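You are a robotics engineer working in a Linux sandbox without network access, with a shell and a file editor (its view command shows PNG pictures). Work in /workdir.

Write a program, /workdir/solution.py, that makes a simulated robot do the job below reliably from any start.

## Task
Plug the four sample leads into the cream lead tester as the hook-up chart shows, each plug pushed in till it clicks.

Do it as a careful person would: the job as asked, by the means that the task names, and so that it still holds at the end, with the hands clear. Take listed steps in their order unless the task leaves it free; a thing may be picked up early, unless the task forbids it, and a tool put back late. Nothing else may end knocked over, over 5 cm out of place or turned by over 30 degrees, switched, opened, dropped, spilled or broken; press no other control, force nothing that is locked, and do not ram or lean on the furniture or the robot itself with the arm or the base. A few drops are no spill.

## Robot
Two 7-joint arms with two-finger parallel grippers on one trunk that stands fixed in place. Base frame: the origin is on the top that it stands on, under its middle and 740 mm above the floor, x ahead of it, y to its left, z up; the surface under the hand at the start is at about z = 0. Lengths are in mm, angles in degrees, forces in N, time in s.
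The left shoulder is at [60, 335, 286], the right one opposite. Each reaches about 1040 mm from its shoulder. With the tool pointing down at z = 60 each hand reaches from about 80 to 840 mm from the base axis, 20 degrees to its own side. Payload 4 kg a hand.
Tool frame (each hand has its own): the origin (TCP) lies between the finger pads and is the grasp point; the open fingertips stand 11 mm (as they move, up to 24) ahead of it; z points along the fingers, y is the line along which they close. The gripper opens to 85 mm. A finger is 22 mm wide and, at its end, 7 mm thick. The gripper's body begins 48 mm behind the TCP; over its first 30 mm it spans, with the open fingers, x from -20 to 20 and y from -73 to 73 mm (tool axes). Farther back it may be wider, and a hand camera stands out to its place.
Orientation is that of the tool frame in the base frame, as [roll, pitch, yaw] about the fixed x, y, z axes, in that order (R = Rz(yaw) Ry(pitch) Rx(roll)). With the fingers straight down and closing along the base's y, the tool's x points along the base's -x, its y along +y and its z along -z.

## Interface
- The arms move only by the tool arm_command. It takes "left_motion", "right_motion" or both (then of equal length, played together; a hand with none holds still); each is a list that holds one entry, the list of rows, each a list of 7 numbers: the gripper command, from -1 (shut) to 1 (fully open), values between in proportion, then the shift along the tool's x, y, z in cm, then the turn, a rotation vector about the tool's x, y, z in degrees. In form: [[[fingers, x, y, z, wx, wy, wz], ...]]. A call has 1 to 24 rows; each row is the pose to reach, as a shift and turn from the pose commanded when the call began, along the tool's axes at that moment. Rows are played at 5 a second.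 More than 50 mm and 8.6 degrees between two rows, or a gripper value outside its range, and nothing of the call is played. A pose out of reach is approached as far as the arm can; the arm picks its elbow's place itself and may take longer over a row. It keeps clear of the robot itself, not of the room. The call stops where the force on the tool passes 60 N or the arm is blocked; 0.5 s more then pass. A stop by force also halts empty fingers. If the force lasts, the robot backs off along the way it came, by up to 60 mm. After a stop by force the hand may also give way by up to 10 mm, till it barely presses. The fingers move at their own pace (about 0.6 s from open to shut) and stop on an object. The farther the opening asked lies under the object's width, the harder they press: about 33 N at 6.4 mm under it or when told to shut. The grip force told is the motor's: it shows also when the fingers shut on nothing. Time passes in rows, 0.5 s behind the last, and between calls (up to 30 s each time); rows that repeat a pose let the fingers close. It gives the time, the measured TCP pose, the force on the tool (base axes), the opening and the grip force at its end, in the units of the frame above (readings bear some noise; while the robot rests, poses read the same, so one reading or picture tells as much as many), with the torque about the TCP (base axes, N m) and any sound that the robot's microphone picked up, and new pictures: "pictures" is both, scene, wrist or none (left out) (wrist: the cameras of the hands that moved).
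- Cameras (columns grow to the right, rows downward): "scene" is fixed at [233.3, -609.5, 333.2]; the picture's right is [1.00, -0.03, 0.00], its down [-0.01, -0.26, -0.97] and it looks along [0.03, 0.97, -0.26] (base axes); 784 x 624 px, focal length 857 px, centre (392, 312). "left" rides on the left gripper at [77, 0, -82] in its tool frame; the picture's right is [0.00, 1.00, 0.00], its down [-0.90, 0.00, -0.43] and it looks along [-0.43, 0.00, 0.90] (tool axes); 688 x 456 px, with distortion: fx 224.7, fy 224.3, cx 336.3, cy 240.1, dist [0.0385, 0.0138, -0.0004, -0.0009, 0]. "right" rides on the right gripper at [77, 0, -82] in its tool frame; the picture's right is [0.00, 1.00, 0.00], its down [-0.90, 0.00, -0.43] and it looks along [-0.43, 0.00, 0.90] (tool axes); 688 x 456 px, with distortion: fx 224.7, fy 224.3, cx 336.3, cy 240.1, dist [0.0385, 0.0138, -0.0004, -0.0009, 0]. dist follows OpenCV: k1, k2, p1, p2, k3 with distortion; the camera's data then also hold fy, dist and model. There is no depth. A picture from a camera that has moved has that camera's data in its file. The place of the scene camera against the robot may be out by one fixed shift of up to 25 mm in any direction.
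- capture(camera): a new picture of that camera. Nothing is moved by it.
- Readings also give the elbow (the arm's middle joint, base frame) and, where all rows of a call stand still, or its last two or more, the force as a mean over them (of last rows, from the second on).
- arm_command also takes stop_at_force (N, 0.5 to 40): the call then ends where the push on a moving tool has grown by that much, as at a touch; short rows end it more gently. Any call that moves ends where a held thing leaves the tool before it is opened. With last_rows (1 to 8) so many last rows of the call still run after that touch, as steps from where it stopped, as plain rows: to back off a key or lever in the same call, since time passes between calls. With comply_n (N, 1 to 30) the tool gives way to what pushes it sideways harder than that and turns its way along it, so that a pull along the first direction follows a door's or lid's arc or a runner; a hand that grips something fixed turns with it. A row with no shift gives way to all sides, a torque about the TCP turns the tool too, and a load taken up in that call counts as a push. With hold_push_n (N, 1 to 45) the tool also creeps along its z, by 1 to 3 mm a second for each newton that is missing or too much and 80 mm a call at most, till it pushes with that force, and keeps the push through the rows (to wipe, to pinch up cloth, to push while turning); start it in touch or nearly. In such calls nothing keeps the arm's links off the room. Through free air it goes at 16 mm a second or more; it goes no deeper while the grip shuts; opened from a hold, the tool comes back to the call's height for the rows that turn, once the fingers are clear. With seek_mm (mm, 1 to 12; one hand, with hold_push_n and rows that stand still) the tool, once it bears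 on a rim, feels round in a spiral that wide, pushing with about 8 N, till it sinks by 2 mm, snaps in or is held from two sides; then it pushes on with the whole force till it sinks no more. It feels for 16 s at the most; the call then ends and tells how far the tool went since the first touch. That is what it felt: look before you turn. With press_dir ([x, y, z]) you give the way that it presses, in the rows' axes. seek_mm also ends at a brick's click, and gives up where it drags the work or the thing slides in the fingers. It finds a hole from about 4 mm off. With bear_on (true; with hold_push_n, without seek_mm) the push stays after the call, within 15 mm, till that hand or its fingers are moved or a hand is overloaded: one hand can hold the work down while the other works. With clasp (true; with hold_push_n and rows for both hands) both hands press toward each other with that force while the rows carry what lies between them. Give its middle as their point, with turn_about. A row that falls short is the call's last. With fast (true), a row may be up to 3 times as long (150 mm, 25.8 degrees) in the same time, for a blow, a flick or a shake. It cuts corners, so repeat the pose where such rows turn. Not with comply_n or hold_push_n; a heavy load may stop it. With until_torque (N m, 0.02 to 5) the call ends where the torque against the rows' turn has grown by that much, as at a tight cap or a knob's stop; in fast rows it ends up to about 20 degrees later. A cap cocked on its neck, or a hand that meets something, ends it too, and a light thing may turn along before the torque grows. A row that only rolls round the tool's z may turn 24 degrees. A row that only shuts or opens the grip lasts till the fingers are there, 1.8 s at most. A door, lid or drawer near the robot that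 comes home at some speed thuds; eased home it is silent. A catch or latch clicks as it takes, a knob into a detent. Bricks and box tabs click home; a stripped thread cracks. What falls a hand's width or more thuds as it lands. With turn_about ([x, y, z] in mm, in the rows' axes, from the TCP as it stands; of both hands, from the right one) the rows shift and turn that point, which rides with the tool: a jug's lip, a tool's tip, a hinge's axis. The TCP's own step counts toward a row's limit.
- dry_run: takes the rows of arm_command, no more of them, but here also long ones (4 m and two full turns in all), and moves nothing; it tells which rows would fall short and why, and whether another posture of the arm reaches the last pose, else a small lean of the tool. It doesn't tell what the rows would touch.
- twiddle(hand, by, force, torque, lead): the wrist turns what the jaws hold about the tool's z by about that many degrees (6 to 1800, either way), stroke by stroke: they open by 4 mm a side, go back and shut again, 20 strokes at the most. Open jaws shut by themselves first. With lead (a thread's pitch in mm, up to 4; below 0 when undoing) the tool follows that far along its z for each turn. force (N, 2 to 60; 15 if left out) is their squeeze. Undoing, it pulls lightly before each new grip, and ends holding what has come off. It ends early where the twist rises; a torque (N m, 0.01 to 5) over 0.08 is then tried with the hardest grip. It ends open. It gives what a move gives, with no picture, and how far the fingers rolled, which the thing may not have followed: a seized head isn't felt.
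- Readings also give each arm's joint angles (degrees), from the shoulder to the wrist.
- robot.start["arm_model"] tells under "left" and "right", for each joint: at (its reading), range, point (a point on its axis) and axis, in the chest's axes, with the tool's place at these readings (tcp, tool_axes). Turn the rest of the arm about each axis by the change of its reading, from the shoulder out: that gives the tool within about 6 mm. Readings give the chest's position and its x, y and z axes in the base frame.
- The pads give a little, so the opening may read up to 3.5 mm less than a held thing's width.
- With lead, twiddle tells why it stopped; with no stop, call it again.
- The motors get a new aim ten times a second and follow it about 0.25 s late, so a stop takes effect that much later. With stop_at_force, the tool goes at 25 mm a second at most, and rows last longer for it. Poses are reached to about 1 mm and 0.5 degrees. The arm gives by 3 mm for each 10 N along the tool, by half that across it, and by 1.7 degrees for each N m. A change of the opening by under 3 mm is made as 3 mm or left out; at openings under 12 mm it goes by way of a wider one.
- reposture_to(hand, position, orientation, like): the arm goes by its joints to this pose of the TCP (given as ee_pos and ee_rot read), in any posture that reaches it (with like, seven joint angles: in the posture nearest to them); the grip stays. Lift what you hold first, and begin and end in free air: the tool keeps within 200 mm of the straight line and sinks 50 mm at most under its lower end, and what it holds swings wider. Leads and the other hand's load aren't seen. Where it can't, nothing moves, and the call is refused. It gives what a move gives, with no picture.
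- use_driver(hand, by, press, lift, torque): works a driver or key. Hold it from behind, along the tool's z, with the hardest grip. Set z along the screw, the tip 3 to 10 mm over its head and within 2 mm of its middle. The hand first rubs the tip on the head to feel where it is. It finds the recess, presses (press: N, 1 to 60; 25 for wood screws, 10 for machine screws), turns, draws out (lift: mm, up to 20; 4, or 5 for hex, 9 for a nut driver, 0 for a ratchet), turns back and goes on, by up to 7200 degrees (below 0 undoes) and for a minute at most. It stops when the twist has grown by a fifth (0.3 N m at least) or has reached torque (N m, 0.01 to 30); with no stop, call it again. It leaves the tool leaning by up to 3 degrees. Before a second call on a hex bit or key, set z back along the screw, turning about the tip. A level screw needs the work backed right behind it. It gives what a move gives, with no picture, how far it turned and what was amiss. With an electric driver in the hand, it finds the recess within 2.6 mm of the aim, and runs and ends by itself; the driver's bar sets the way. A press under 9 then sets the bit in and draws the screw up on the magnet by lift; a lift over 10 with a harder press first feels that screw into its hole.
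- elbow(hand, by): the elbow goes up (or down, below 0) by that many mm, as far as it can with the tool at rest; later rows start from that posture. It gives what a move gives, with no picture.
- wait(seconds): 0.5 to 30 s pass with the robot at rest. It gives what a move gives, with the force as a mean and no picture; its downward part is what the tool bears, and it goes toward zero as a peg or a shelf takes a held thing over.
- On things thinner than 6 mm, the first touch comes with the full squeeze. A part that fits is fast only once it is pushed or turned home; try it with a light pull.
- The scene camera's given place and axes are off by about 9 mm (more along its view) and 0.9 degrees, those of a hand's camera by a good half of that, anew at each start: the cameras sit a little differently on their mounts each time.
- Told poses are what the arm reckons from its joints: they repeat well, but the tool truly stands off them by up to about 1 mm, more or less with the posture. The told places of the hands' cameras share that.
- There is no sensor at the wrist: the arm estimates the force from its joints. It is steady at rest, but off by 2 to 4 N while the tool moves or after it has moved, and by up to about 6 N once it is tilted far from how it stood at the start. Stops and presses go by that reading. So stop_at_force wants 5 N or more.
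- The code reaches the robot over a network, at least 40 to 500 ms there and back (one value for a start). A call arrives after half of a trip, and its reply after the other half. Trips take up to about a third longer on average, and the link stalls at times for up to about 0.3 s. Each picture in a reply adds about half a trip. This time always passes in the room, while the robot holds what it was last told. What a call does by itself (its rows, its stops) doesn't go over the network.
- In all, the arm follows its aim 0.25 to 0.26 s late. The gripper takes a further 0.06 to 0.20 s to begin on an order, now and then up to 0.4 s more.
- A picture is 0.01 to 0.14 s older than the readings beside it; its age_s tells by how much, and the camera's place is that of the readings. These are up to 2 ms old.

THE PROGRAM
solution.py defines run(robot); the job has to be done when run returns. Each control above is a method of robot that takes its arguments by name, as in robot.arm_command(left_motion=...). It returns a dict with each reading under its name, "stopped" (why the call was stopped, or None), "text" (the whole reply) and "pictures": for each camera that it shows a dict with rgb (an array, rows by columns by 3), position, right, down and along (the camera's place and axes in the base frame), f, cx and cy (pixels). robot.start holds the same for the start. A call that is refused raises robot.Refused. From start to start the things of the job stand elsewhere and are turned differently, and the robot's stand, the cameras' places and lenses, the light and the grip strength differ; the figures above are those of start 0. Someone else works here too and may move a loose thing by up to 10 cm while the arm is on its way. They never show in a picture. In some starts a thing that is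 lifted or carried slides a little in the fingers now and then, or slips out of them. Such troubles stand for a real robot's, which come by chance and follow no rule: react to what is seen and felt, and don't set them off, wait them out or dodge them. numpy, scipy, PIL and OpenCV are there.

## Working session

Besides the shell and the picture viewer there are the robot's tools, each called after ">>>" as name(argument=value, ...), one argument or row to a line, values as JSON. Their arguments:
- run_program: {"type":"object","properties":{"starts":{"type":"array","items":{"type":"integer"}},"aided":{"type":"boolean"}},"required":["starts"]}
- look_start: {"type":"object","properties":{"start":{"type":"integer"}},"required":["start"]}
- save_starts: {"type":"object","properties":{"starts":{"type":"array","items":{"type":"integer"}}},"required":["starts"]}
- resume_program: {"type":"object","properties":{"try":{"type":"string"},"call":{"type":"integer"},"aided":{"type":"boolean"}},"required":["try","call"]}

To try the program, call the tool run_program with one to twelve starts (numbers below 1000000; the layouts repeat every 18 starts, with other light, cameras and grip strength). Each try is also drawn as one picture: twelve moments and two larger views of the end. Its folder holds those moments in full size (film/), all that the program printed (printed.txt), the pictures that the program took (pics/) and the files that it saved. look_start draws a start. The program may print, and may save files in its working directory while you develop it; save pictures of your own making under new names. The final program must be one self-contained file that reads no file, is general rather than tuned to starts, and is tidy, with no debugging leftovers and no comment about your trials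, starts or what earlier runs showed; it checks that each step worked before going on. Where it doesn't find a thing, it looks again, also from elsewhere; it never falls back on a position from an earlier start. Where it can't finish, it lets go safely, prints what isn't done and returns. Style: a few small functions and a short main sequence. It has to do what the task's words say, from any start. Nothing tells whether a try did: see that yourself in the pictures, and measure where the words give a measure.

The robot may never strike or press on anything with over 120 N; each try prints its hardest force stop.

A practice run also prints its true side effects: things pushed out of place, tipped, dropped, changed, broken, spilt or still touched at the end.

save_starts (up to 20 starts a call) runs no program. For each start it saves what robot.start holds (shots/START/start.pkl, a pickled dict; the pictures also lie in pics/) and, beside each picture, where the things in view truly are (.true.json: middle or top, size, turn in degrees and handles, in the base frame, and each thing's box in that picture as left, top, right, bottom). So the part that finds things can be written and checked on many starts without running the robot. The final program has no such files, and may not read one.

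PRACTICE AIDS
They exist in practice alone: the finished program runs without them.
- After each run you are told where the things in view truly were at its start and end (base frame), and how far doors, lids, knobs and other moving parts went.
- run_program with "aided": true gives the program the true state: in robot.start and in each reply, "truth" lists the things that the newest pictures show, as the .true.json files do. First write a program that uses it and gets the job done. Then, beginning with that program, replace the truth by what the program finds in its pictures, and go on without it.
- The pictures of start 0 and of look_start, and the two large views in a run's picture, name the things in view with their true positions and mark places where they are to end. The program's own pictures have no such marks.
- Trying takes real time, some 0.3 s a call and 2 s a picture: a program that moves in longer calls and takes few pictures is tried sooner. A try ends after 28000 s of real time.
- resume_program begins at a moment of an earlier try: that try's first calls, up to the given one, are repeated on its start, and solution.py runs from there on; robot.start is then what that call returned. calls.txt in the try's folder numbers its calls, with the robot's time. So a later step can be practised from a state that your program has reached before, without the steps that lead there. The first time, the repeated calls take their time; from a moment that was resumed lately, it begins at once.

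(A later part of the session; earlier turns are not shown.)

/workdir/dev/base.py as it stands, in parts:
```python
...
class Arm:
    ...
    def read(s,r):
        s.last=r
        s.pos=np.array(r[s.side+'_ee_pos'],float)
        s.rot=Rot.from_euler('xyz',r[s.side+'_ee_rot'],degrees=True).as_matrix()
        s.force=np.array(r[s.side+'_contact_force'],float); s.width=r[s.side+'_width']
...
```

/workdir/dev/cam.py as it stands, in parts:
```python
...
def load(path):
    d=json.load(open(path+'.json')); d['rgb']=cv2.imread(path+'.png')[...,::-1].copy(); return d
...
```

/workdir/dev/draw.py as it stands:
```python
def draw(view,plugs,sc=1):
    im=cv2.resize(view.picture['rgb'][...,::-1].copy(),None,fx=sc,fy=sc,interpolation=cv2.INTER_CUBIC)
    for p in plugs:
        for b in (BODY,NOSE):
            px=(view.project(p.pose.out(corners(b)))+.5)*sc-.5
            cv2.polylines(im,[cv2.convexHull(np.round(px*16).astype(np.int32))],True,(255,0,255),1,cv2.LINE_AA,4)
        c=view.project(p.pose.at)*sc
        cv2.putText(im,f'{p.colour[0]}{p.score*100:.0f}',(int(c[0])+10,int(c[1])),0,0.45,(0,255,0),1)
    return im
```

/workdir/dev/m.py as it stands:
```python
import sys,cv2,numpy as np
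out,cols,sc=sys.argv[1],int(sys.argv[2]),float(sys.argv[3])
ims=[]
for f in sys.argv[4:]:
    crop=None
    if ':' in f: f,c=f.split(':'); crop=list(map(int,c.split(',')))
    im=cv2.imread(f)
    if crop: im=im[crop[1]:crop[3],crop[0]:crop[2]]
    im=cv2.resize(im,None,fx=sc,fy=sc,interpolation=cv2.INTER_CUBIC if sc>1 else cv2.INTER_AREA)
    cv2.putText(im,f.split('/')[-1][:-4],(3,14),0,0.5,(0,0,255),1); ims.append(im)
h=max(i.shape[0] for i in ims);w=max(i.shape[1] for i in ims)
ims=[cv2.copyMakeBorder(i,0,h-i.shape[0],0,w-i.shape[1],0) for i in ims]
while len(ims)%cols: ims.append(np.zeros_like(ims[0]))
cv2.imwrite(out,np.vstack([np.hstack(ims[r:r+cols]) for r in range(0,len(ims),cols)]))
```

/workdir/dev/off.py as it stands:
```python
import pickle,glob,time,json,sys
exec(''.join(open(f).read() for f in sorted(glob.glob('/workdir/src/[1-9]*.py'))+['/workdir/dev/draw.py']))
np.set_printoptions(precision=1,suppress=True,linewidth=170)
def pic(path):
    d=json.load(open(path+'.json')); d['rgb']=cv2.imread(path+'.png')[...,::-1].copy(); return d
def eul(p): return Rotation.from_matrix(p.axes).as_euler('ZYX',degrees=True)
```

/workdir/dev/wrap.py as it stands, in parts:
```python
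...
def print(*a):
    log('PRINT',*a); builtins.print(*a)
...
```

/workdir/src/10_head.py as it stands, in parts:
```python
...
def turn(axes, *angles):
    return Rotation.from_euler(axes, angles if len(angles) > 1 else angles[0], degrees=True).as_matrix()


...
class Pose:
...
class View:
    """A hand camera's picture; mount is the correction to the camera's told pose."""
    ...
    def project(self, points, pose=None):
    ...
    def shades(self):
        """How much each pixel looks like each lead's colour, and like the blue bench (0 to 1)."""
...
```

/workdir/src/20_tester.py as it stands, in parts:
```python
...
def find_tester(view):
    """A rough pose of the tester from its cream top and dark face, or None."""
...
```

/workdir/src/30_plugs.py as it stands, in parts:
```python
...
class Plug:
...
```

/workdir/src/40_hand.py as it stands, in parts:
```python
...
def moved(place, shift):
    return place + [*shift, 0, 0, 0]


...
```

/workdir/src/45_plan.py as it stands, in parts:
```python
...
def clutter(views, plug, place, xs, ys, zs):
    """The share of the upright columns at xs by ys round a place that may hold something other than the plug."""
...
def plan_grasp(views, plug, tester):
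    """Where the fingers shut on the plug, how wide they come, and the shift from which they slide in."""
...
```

```bash
cd /workdir; cut -c1-250 runs/009_start0/log.txt
```

```text
calib 12 left [413.2  47.8   0. ] 2.4 [-0.3  2.3 -3.4  0.4  0.1 -0.1] [[413.0, 48.0, 40.0]]
calib 22 right [413.2  48.6   0. ] 2.2 [-0.6  0.7  1.7 -0.2 -0.3  0.3] [[413.0, 48.0, 40.0]]
chart 23 {'red': ['2', 'C'], 'yellow': ['1', 'A'], 'black': ['4', 'B'], 'white': ['3', 'D']}
SURVEY 25 78.0 [368.2  46.8] 2.2 b(-75,83,-11|98) b(-66,127,-9|98) w(-143,-50,10|97) r(-53,206,-19|97) r(-37,247,-21|97) w(-138,-94,9|97) y(-110,-11,-1|97) y(-107,34,-1|96)
 move black [-74.9  83.3] -> B
  inspect (26, 'right') black 0.97 [289.3 127.3   6. ] [-9.5 -0.   0. ] TRUE bla [289.0, 126.0, 6.0] yaw -9.0 tilt 90 [0.0, 12.0]
  grasp [-5.   0.  19.7] [-9.5  0.   0. ] 27 entry [0. 0. 0.]
  held 32 [  5.4   0.  -19.4] 15.2 [48.9, 48.3, -24.6, 91.7, 25.7, 45.7, 86.0]
  in hand (37, 'right') true [  5.4  -0.6 -19.6] tilt 90 [39.0, 51.0] yaw 0 believed [  5.4   0.  -19.4] 14.8 force [-0.2  1.3 -0.3]
  aim [0.6 0.4]
      # 42 arm_command 122.7 None ['heard: snap']
  push B True 43 0.7/1 2.3/6 4.4/11 8.7/11 8.7/0 | yz [-0.4  0.4] F [1.7 1.5] helper [-6.5, 10.1, 42.3]
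  seated [-11.4  -0.8  -0. ] bla [[413.0, 48.0, 40.0]]
SURVEY 52 146.5 [368.2  46.8] 2.2 b(-69,104,53|99) r(-53,206,-21|97) r(-37,247,-20|97) y(-107,33,-2|97) y(-110,-11,-1|96) w(-138,-94,9|96) w(-143,-50,10|95)
 move black [-68.9 103.7] -> 4
  inspect (53, 'right') black 0.97 [294.3 147.1   6. ] [52.8  0.  -0. ] TRUE bla [294.0, 146.0, 7.0] yaw 52.0 tilt 87 [0.0, 14.0]
  grasp [-5.  -0.  19.7] [52.8 -0.  -0. ] 27 entry [0. 0. 0.]
  held 59 [  5.5   0.  -19.7] 15.2 [41.7, 54.2, -39.9, 87.8, 40.8, 53.0, 137.9]
  in hand (65, 'right') true [  4.6  -0.2 -19.2] tilt 89 [39.0, 52.0] yaw 1 believed [  5.5   0.  -19.7] 14.8 force [-0.3  0.3 -0.1]
  aim [0.1 0.5]
      # 71 arm_command 194.3 None ['heard: snap']
  push 4 True 72 1.0/1 2.7/4 4.5/9 7.6/9 9.4/14 9.3/-1 | yz [-0.5 -0. ] F [-1.5  2.7] helper [-7.0, 8.8, 39.7]
  seated [-11.   -0.9   0. ] bla [[413.0, 48.0, 40.0]]
SURVEY 81 218.5 [368.1  46.7] 2.2 r(-37,247,-21|97) w(-138,-93,9|97) r(-53,207,-22|97) y(-110,-11,-1|97) y(-107,32,-1|96) w(-143,-50,8|94)
 move yellow [-107.3   32.3] -> 1
  inspect (85, 'left') yellow 0.97 [259.1  74.3   6. ] [-1.1  0.  -0. ] TRUE yel [259.0, 75.0, 6.0] yaw -1.0 tilt 90 [0.0, 12.0]
  grasp [-5.   0.  19.7] [-1.1 -0.  -0. ] 27 entry [ 0. 24.  0.]
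  held 91 [  5.2   0.  -19.6] 14.8 [45.6, 30.2, -5.4, 132.6, 9.3, 17.4, 121.8]
  in hand (97, 'left') true [  5.5  -0.4 -19.8] tilt 91 [39.0, 52.0] yaw 0 believed [  5.2   0.  -19.6] 14.8 force [-1.4 -0.2  0.1]
  aim [ 0.6 -0.5]
      # 102 arm_command 275.9 None ['heard: snap']
  push 1 True 103 0.7/3 2.9/7 5.8/11 8.5/13 8.6/1 | yz [-0.1 -0.3] F [-2.3  2.3] helper [-5.3, -12.3, 40.3]
  seated [-11.3  -0.6  -0. ] yel [[413.0, 48.0, 40.0]]
SURVEY 112 299.5 [368.2  45.9] 2.4 w(-138,-93,9|100) r(-37,247,-20|99) r(-53,206,-19|99) y(-100,-4,-60|99) w(-143,-50,8|94)
 move yellow [-99.9  -3.8] -> A
  inspect (116, 'right') yellow 0.97 [268.3  39.9   6. ] [-58.5  -0.   -0. ] TRUE yel [268.0, 39.0, 6.0] yaw -59.0 tilt 90 [0.0, 12.0]
  grasp [-5.   0.  19.7] [-58.5   0.   -0. ] 27 entry [0. 0. 0.]
  held 122 [  5.2   0.  -19.7] 15.2 [56.5, 38.4, -6.2, 109.8, 7.0, 32.2, 53.9]
  in hand (128, 'right') true [  5.6  -0.7 -19.9] tilt 90 [39.0, 51.0] yaw 0 believed [  5.2   0.  -19.7] 15.2 force [ 0.2  0.2 -0.2]
  aim [0.5 1.2]
      # 135 arm_command 353.7 None ['heard: snap']
  push A True 136 -0.0/2 1.6/7 2.7/13 3.8/18 4.6/22 8.5/24 8.6/-1 | yz [-0.7 -0.4] F [-0.1  2.1] helper [-5.8, 7.0, 38.7]
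  seated [-11.1  -0.7   0. ] yel [[413.0, 48.0, 40.0]]
SURVEY 145 374.9 [368.3  46.6] 2.2 r(-53,206,-21|97) r(-37,247,-20|97) w(-138,-94,9|97) w(-143,-50,8|92)
 move white [-143.1  -49.7] -> 3
  inspect (149, 'left') white 0.94 [226.   -9.5   6. ] [ 9.5 -0.   0. ] TRUE whi [226.0, -9.0, 6.0] yaw 9.0 tilt 90 [0.0, 12.0]
  grasp [-5.   0.  19.7] [9.5 0.  0. ] 27 entry [0. 0. 0.]
  held 155 [  4.4   0.  -21.5] 15.5 [58.9, 35.0, -7.5, 119.1, 10.0, 26.5, 96.6]
  in hand (161, 'left') true [  2.7  -0.9 -19.7] tilt 95 [42.0, 57.0] yaw -2 believed [  4.4   0.  -21.5] 15.5 force [ -6. -10.   5.]
PRINT socket 3 does not show in front of the plug
SURVEY 171 449.2 [360.2  75.3] -5.2 r(-58,211,-18|100) r(-69,169,-20|99) w(-99,-127,-59|98) w(-44,9,-10|97)
 move white [ -98.9 -127. ] -> D
  inspect (175, 'right') white 0.96 [250.  -40.2   6. ] [-56.2  -0.    0. ] TRUE whi [250.0, -41.0, 6.0] yaw -56.0 tilt 90 [0.0, 12.0]
  grasp [-5.   0.  19.7] [-56.2   0.    0. ] 27 entry [0. 0. 0.]
  held 181 [  4.9   0.  -19.7] 14.8 [52.0, 33.0, -6.6, 124.4, 8.8, 23.1, 57.9]
  in hand (188, 'right') true [  4.9  -1.  -19.7] tilt 90 [39.0, 51.0] yaw -1 believed [  4.9   0.  -19.7] 14.8 force [0.8 0.4 0. ]
  aim [-0.5  1. ]
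      # 193 arm_command 502.3 None ['heard: snap']
  push D True 194 1.0/1 3.0/6 4.3/11 8.8/12 8.9/-0 | yz [-0.1 -0.1] F [1.7 0.7] helper [-7.0, 9.2, 39.8]
  seated [-11.   -0.9   0. ] whi [[405.0, 71.0, 40.0]]
SURVEY 203 523.6 [359.9  76.4] -5.3 r(-69,168,-19|98) r(-58,211,-20|98) w(-63,39,44|96)
 move white [-63.4  38.5] -> 3
  inspect (207, 'left') white 0.92 [298.8 120.    9.4] [39.3 14.9 -4.3] TRUE whi [299.0, 121.0, 9.0] yaw 40.0 tilt 74 [-2.0, 21.0]
  grasp [-5.  -0.  19.7] [ 39.3 -14.9  -4.3] 27 entry [25. 12.  0.]
  held 213 [  5.    0.  -19.8] 15.2 [11.8, 32.9, -12.0, 130.1, -23.3, 22.6, 139.8]
  in hand (219, 'left') true [  5.9  -0.5 -20. ] tilt 91 [39.0, 52.0] yaw 0 believed [  5.    0.  -19.8] 15.2 force [ 0.1 -0.1 -0.4]
  aim [ 0.6 -0.5]
      # 224 arm_command 577.4 None ['heard: snap']
  push 3 True 225 -0.4/4 1.1/9 2.7/13 7.5/13 7.5/-0 | yz [-0.  -0.1] F [-4.5  0.7] helper [-6.9, -7.7, 42.0]
  seated [-10.9  -0.5   0. ] whi [[405.0, 71.0, 40.0]]
SURVEY 234 598.2 [359.8  75.6] -5.1 r(-58,211,-19|100) r(-68,168,-19|99)
 move red [-68.1 168.1] -> 2
  inspect (235, 'left') red 0.99 [306.3 249.2   6. ] [-19.4   0.   -0. ] TRUE red [306.0, 249.0, 6.0] yaw -19.0 tilt 90 [0.0, 12.0]
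  grasp [-5.  -0.  19.7] [-19.4  -0.   -0. ] 27 entry [0. 0. 0.]
  held 241 [  5.4   0.  -19.8] 14.8 [3.7, 29.1, -18.3, 140.7, 37.8, 14.3, 142.4]
  in hand (247, 'left') true [  4.7   0.3 -19.3] tilt 90 [40.0, 52.0] yaw 0 believed [  5.4   0.  -19.8] 14.8 force [-1.  -0.7  0.5]
  aim [0.7 0. ]
      # 252 arm_command 644.2 None ['heard: snap']
  push 2 True 253 1.1/-0 3.5/5 5.0/8 9.1/10 9.2/-0 | yz [ 0.1 -0. ] F [-1.   1.6] helper [-8.0, -13.5, 42.2]
  seated [-11.   -0.1   0. ] red [[405.0, 71.0, 40.0]]
SURVEY 262 667.6 [359.8  75.7] -5.1 r(-52,204,31|100) w(-2,-147,162|60)
 move red [-51.6 203.9] -> C
      # 267 arm_command 685.5 None ['right hand out of reach, approached as far as the arm can: row 3 (row 3: joint 4 at its end (1 is at the shoulder); short by 20.0 mm and 0.0 degrees)']
  inspect (266, 'right') red 0.98 [326.6 283.4   6. ] [29.5 -0.  -0. ] TRUE red [326.0, 283.0, 6.0] yaw 29.0 tilt 90 [0.0, 12.0]
  grasp [-5.   0.  19.7] [29.5  0.  -0. ] 27 entry [0. 0. 0.]
  held 272 [  4.7   0.  -20. ] 14.8 [62.1, 64.1, -12.4, 49.8, 12.1, 67.0, 137.6]
  in hand (279, 'right') true [  4.2  -0.2 -20.3] tilt 90 [39.0, 52.0] yaw 0 believed [  4.7   0.  -20. ] 14.8 force [ 0.9  0.2 -0.4]
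  aim [0.4 1. ]
      # 285 arm_command 726.8 None ['heard: snap']
  push C True 286 0.9/4 1.9/10 3.4/14 4.1/20 8.7/19 8.8/2 | yz [-0.5  0.1] F [0.2 2.6] helper [-7.8, 9.0, 42.4]
  seated [-10.8  -1.1   0. ] red [[405.0, 71.0, 40.0]]
SURVEY 295 748.2 [360.1  76.4] -5.3 
PRINT seated {'B': 'black', '4': 'black', '1': 'yellow', 'A': 'yellow', 'D': 'white', '3': 'white', '2': 'red', 'C': 'red'}
```

View /workdir/runs/009_start0/film.png

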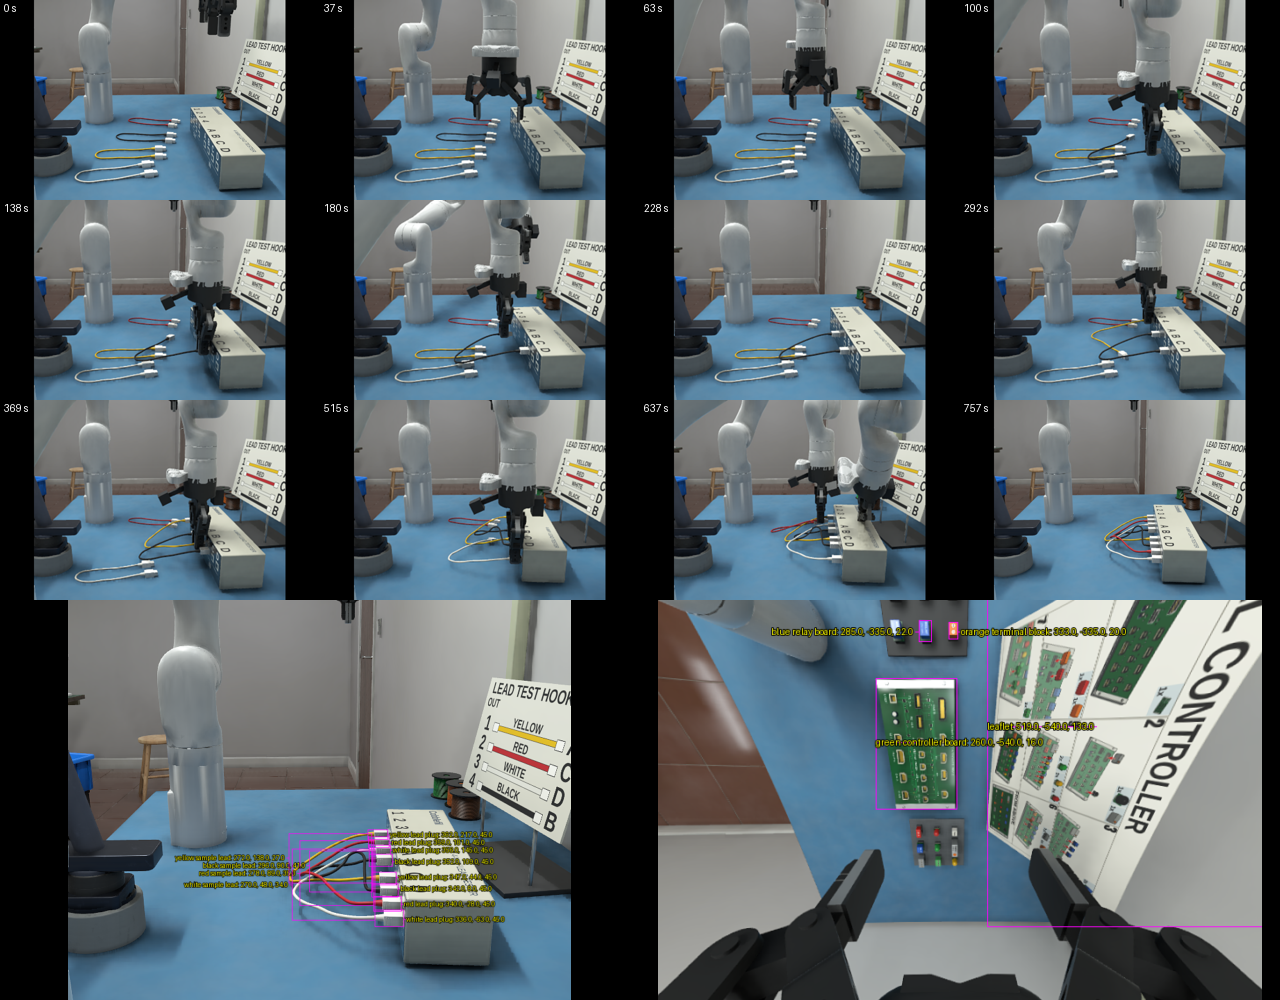

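```bash
cd /workdir && P=runs/009_start0/pics; ls $P | grep png | tr '\n' ' '; ls runs/009_start1/pics | grep png | tr '\n' ' '; sed -n '149,162p' runs/009_start0/calls.txt
```

```text
000_left.png 000_right.png 000_scene.png 008_left.png 009_left.png 011_left.png 012_left.png 014_left.png 015_left.png 017_left.png 022_right.png 024_right.png 025_right.png 026_right.png 028_right.png 029_right.png 031_right.png 032_right.png 033_right.png 035_right.png 036_right.png 038_right.png 039_right.png 052_right.png 068_right.png 069_right.png 070_right.png 072_right.png 073_right.png 074_right.png 087_right.png 103_right.png 105_right.png 106_right.png 111_left.png 112_left.png 113_left.png 125_left.png 140_left.png 141_left.png 142_left.png 147_right.png 148_right.png 149_right.png 160_right.png 177_right.png 178_right.png 179_right.png 183_left.png 185_left.png 186_left.png 197_left.png 205_left.png 206_left.png 207_left.png 208_left.png 213_right.png 214_right.png 215_right.png 227_right.png 241_right.png 242_right.png 243_right.png 247_left.png 248_left.png 249_left.png 260_left.png 274_left.png 275_left.png 276_left.png 277_left.png 279_left.png 280_left.png 290_left.png 304_left.png 305_left.png 306_left.png 311_right.png 312_right.png 313_right.png 325_right.png 339_right.png 340_right.png 341_right.png 000_left.png 000_right.png 000_scene.png 008_left.png 009_left.png 011_left.png 012_left.png 013_left.png 015_left.png 016_left.png 149 389.7 s arm_command
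150 391.7 s arm_command
151 393.5 s arm_command
152 395.6 s arm_command
153 399.7 s arm_command
154 405.8 s arm_command
155 407.3 s arm_command
156 412.0 s arm_command
157 413.1 s arm_command
158 419.3 s arm_command
159 422.0 s arm_command
160 423.7 s arm_command
161 425.0 s arm_command
162 426.6 s arm_command
```

```bash
cd /workdir && P=runs/009_start0/pics; python3 dev/m.py v/a.png 2 1 $P/186_left.png $P/197_left.png runs/009_start1/pics/009_left.png runs/009_start1/pics/012_left.png runs/009_start1/pics/013_left.png runs/009_start1/pics/016_left.png
```

```text
(no output)
```

View /workdir/v/a.png

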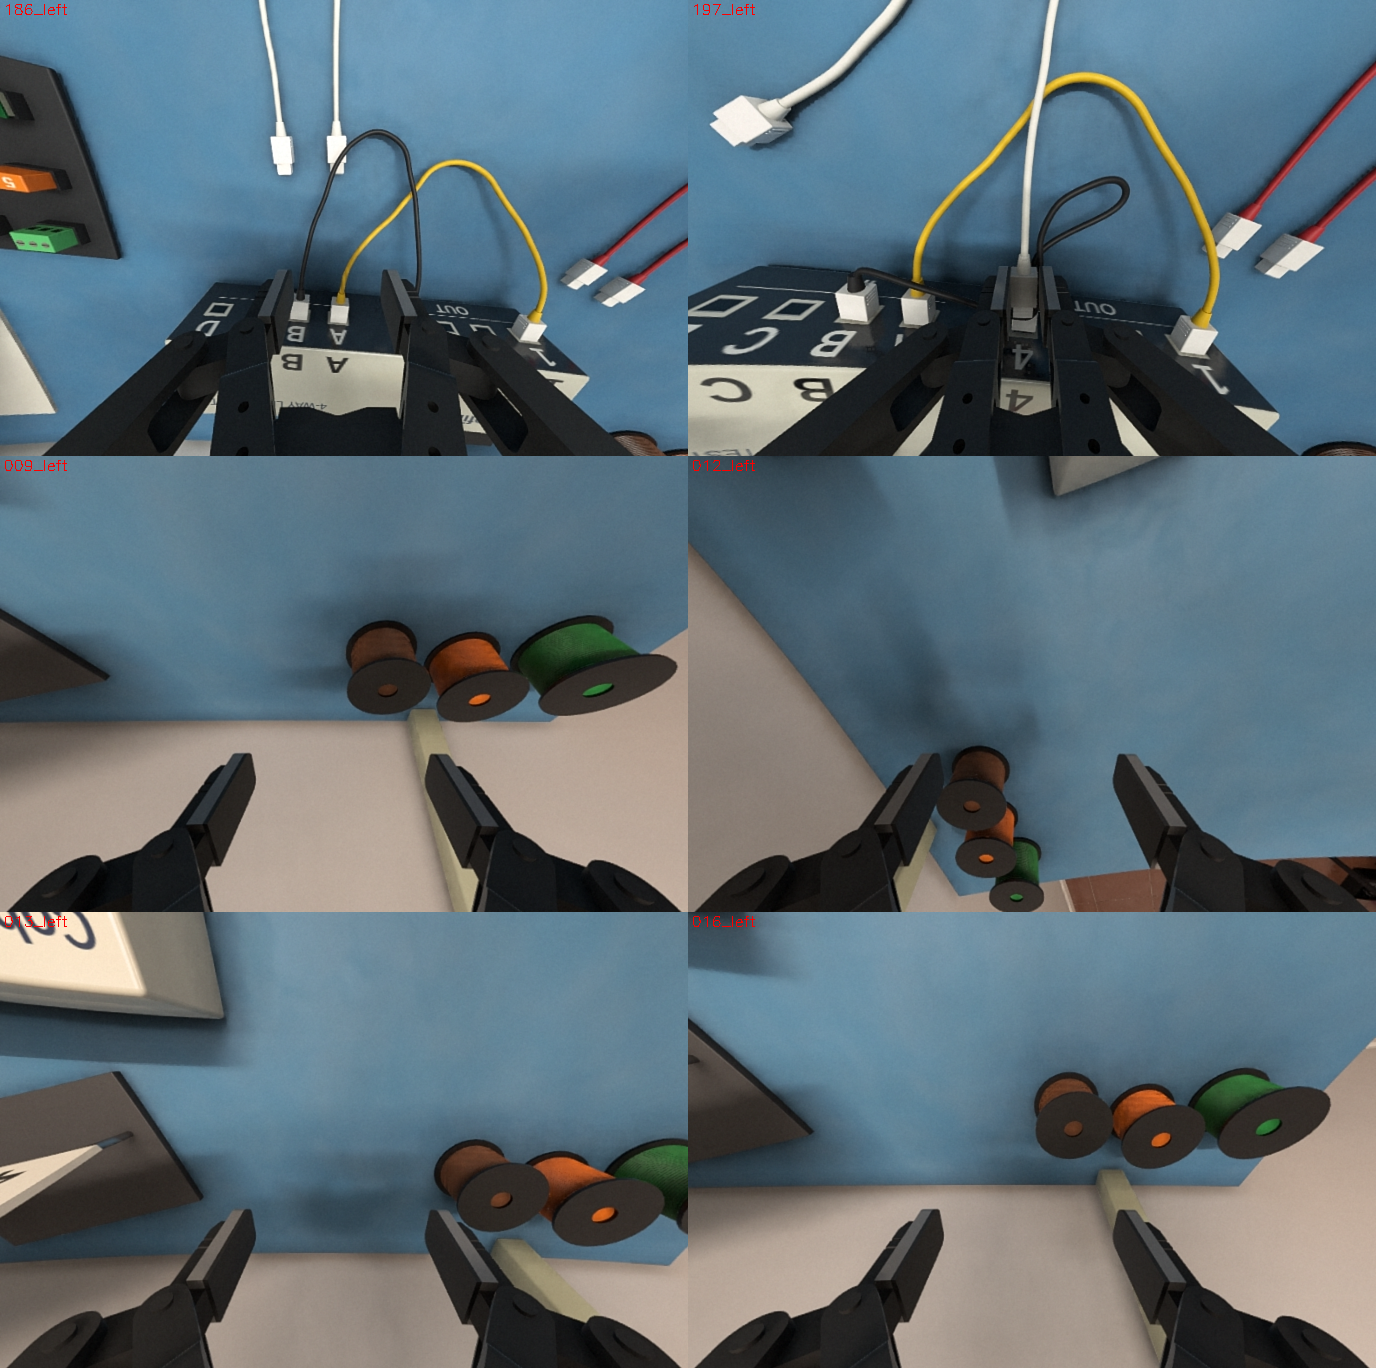

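```bash
cd /workdir && cat >> dev/off.py <<'E'
_idx={}
def load_view(run,p,mount=None):
    if run not in _idx:
        _idx[run]=[(f[:-5],json.load(open(f))) for f in sorted(glob.glob(f'{run}/pics/*.json')) if 'true' not in f]
        _idx[run]=[(f,d) for f,d in _idx[run] if 'position' in d]
    c=[f for f,d in _idx[run] if np.allclose(d['position'],p['position'],atol=1e-6) and np.allclose(d['right'],p['right'],atol=1e-9) and d.get('age_s')==p.get('age_s')]
    q=dict(p); q['rgb']=cv2.imread(c[0]+'.png')[...,::-1].copy(); q['file']=c[0]
    return View(q,p['mount'] if mount is None else mount)
def recs(run,kind): return [r[1:] for r in pickle.load(open(run+'/rec.pkl','rb')) if r[0]==kind]
E
python3 - <<'E'
exec(open('/workdir/dev/off.py').read())
run='runs/009_start0'
vs,pp,col,te=recs(run,'grasp')[4]
V=[load_view(run,p) for p in vs]; plug=Plug(Pose(*pp),col,1); te=Pose(*te)
print([v.picture['file'] for v in V])
place,op,sh=plan_grasp(V,plug,te); print(place,sh)
for x in (0,-25,25):
    print([round(clutter(V,plug,moved(place,turn('z',place[3])@[x,y,0]),np.arange(-14,25,3),np.arange(-22,23,2),np.arange(22,52,4)),2) for y in (-36,-24,-12,0,12,24,36)])
ims=[]
for v in V:
    x,y=v.project(plug.pose.at).astype(int); w=np.s_[y-70:y+70,x-70:x+70]
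    ims.append(np.vstack([v.picture['rgb'][w][...,::-1],np.dstack([v.shades['bench'][w]*255]*3).astype(np.uint8)]))
a=cv2.resize(np.hstack(ims),None,fx=2.5,fy=2.5)
p=pic('runs/009_start1/pics/008_left'); r=find_tester(View(p)); print(r.at,r.yaw)
b=p['rgb'][...,::-1]; b=cv2.copyMakeBorder(b,0,0,0,a.shape[1]-b.shape[1],0)
cv2.imwrite('v/a.png',np.vstack([a,b]))
E
```

```text
['runs/009_start0/pics/183_left', 'runs/009_start0/pics/185_left', 'runs/009_start0/pics/186_left']
[222.1 -10.2  25.7   9.5   0.    0. ] [0. 0. 0.]
[np.float64(0.13), np.float64(0.14), np.float64(0.01), np.float64(0.01), np.float64(0.01), np.float64(0.0), np.float64(0.01)]
[np.float64(0.03), np.float64(0.03), np.float64(0.0), np.float64(0.0), np.float64(0.0), np.float64(0.0), np.float64(0.0)]
[np.float64(0.05), np.float64(0.08), np.float64(0.04), np.float64(0.04), np.float64(0.03), np.float64(0.0), np.float64(0.08)]
[612. 315.   0.] 0.0
```

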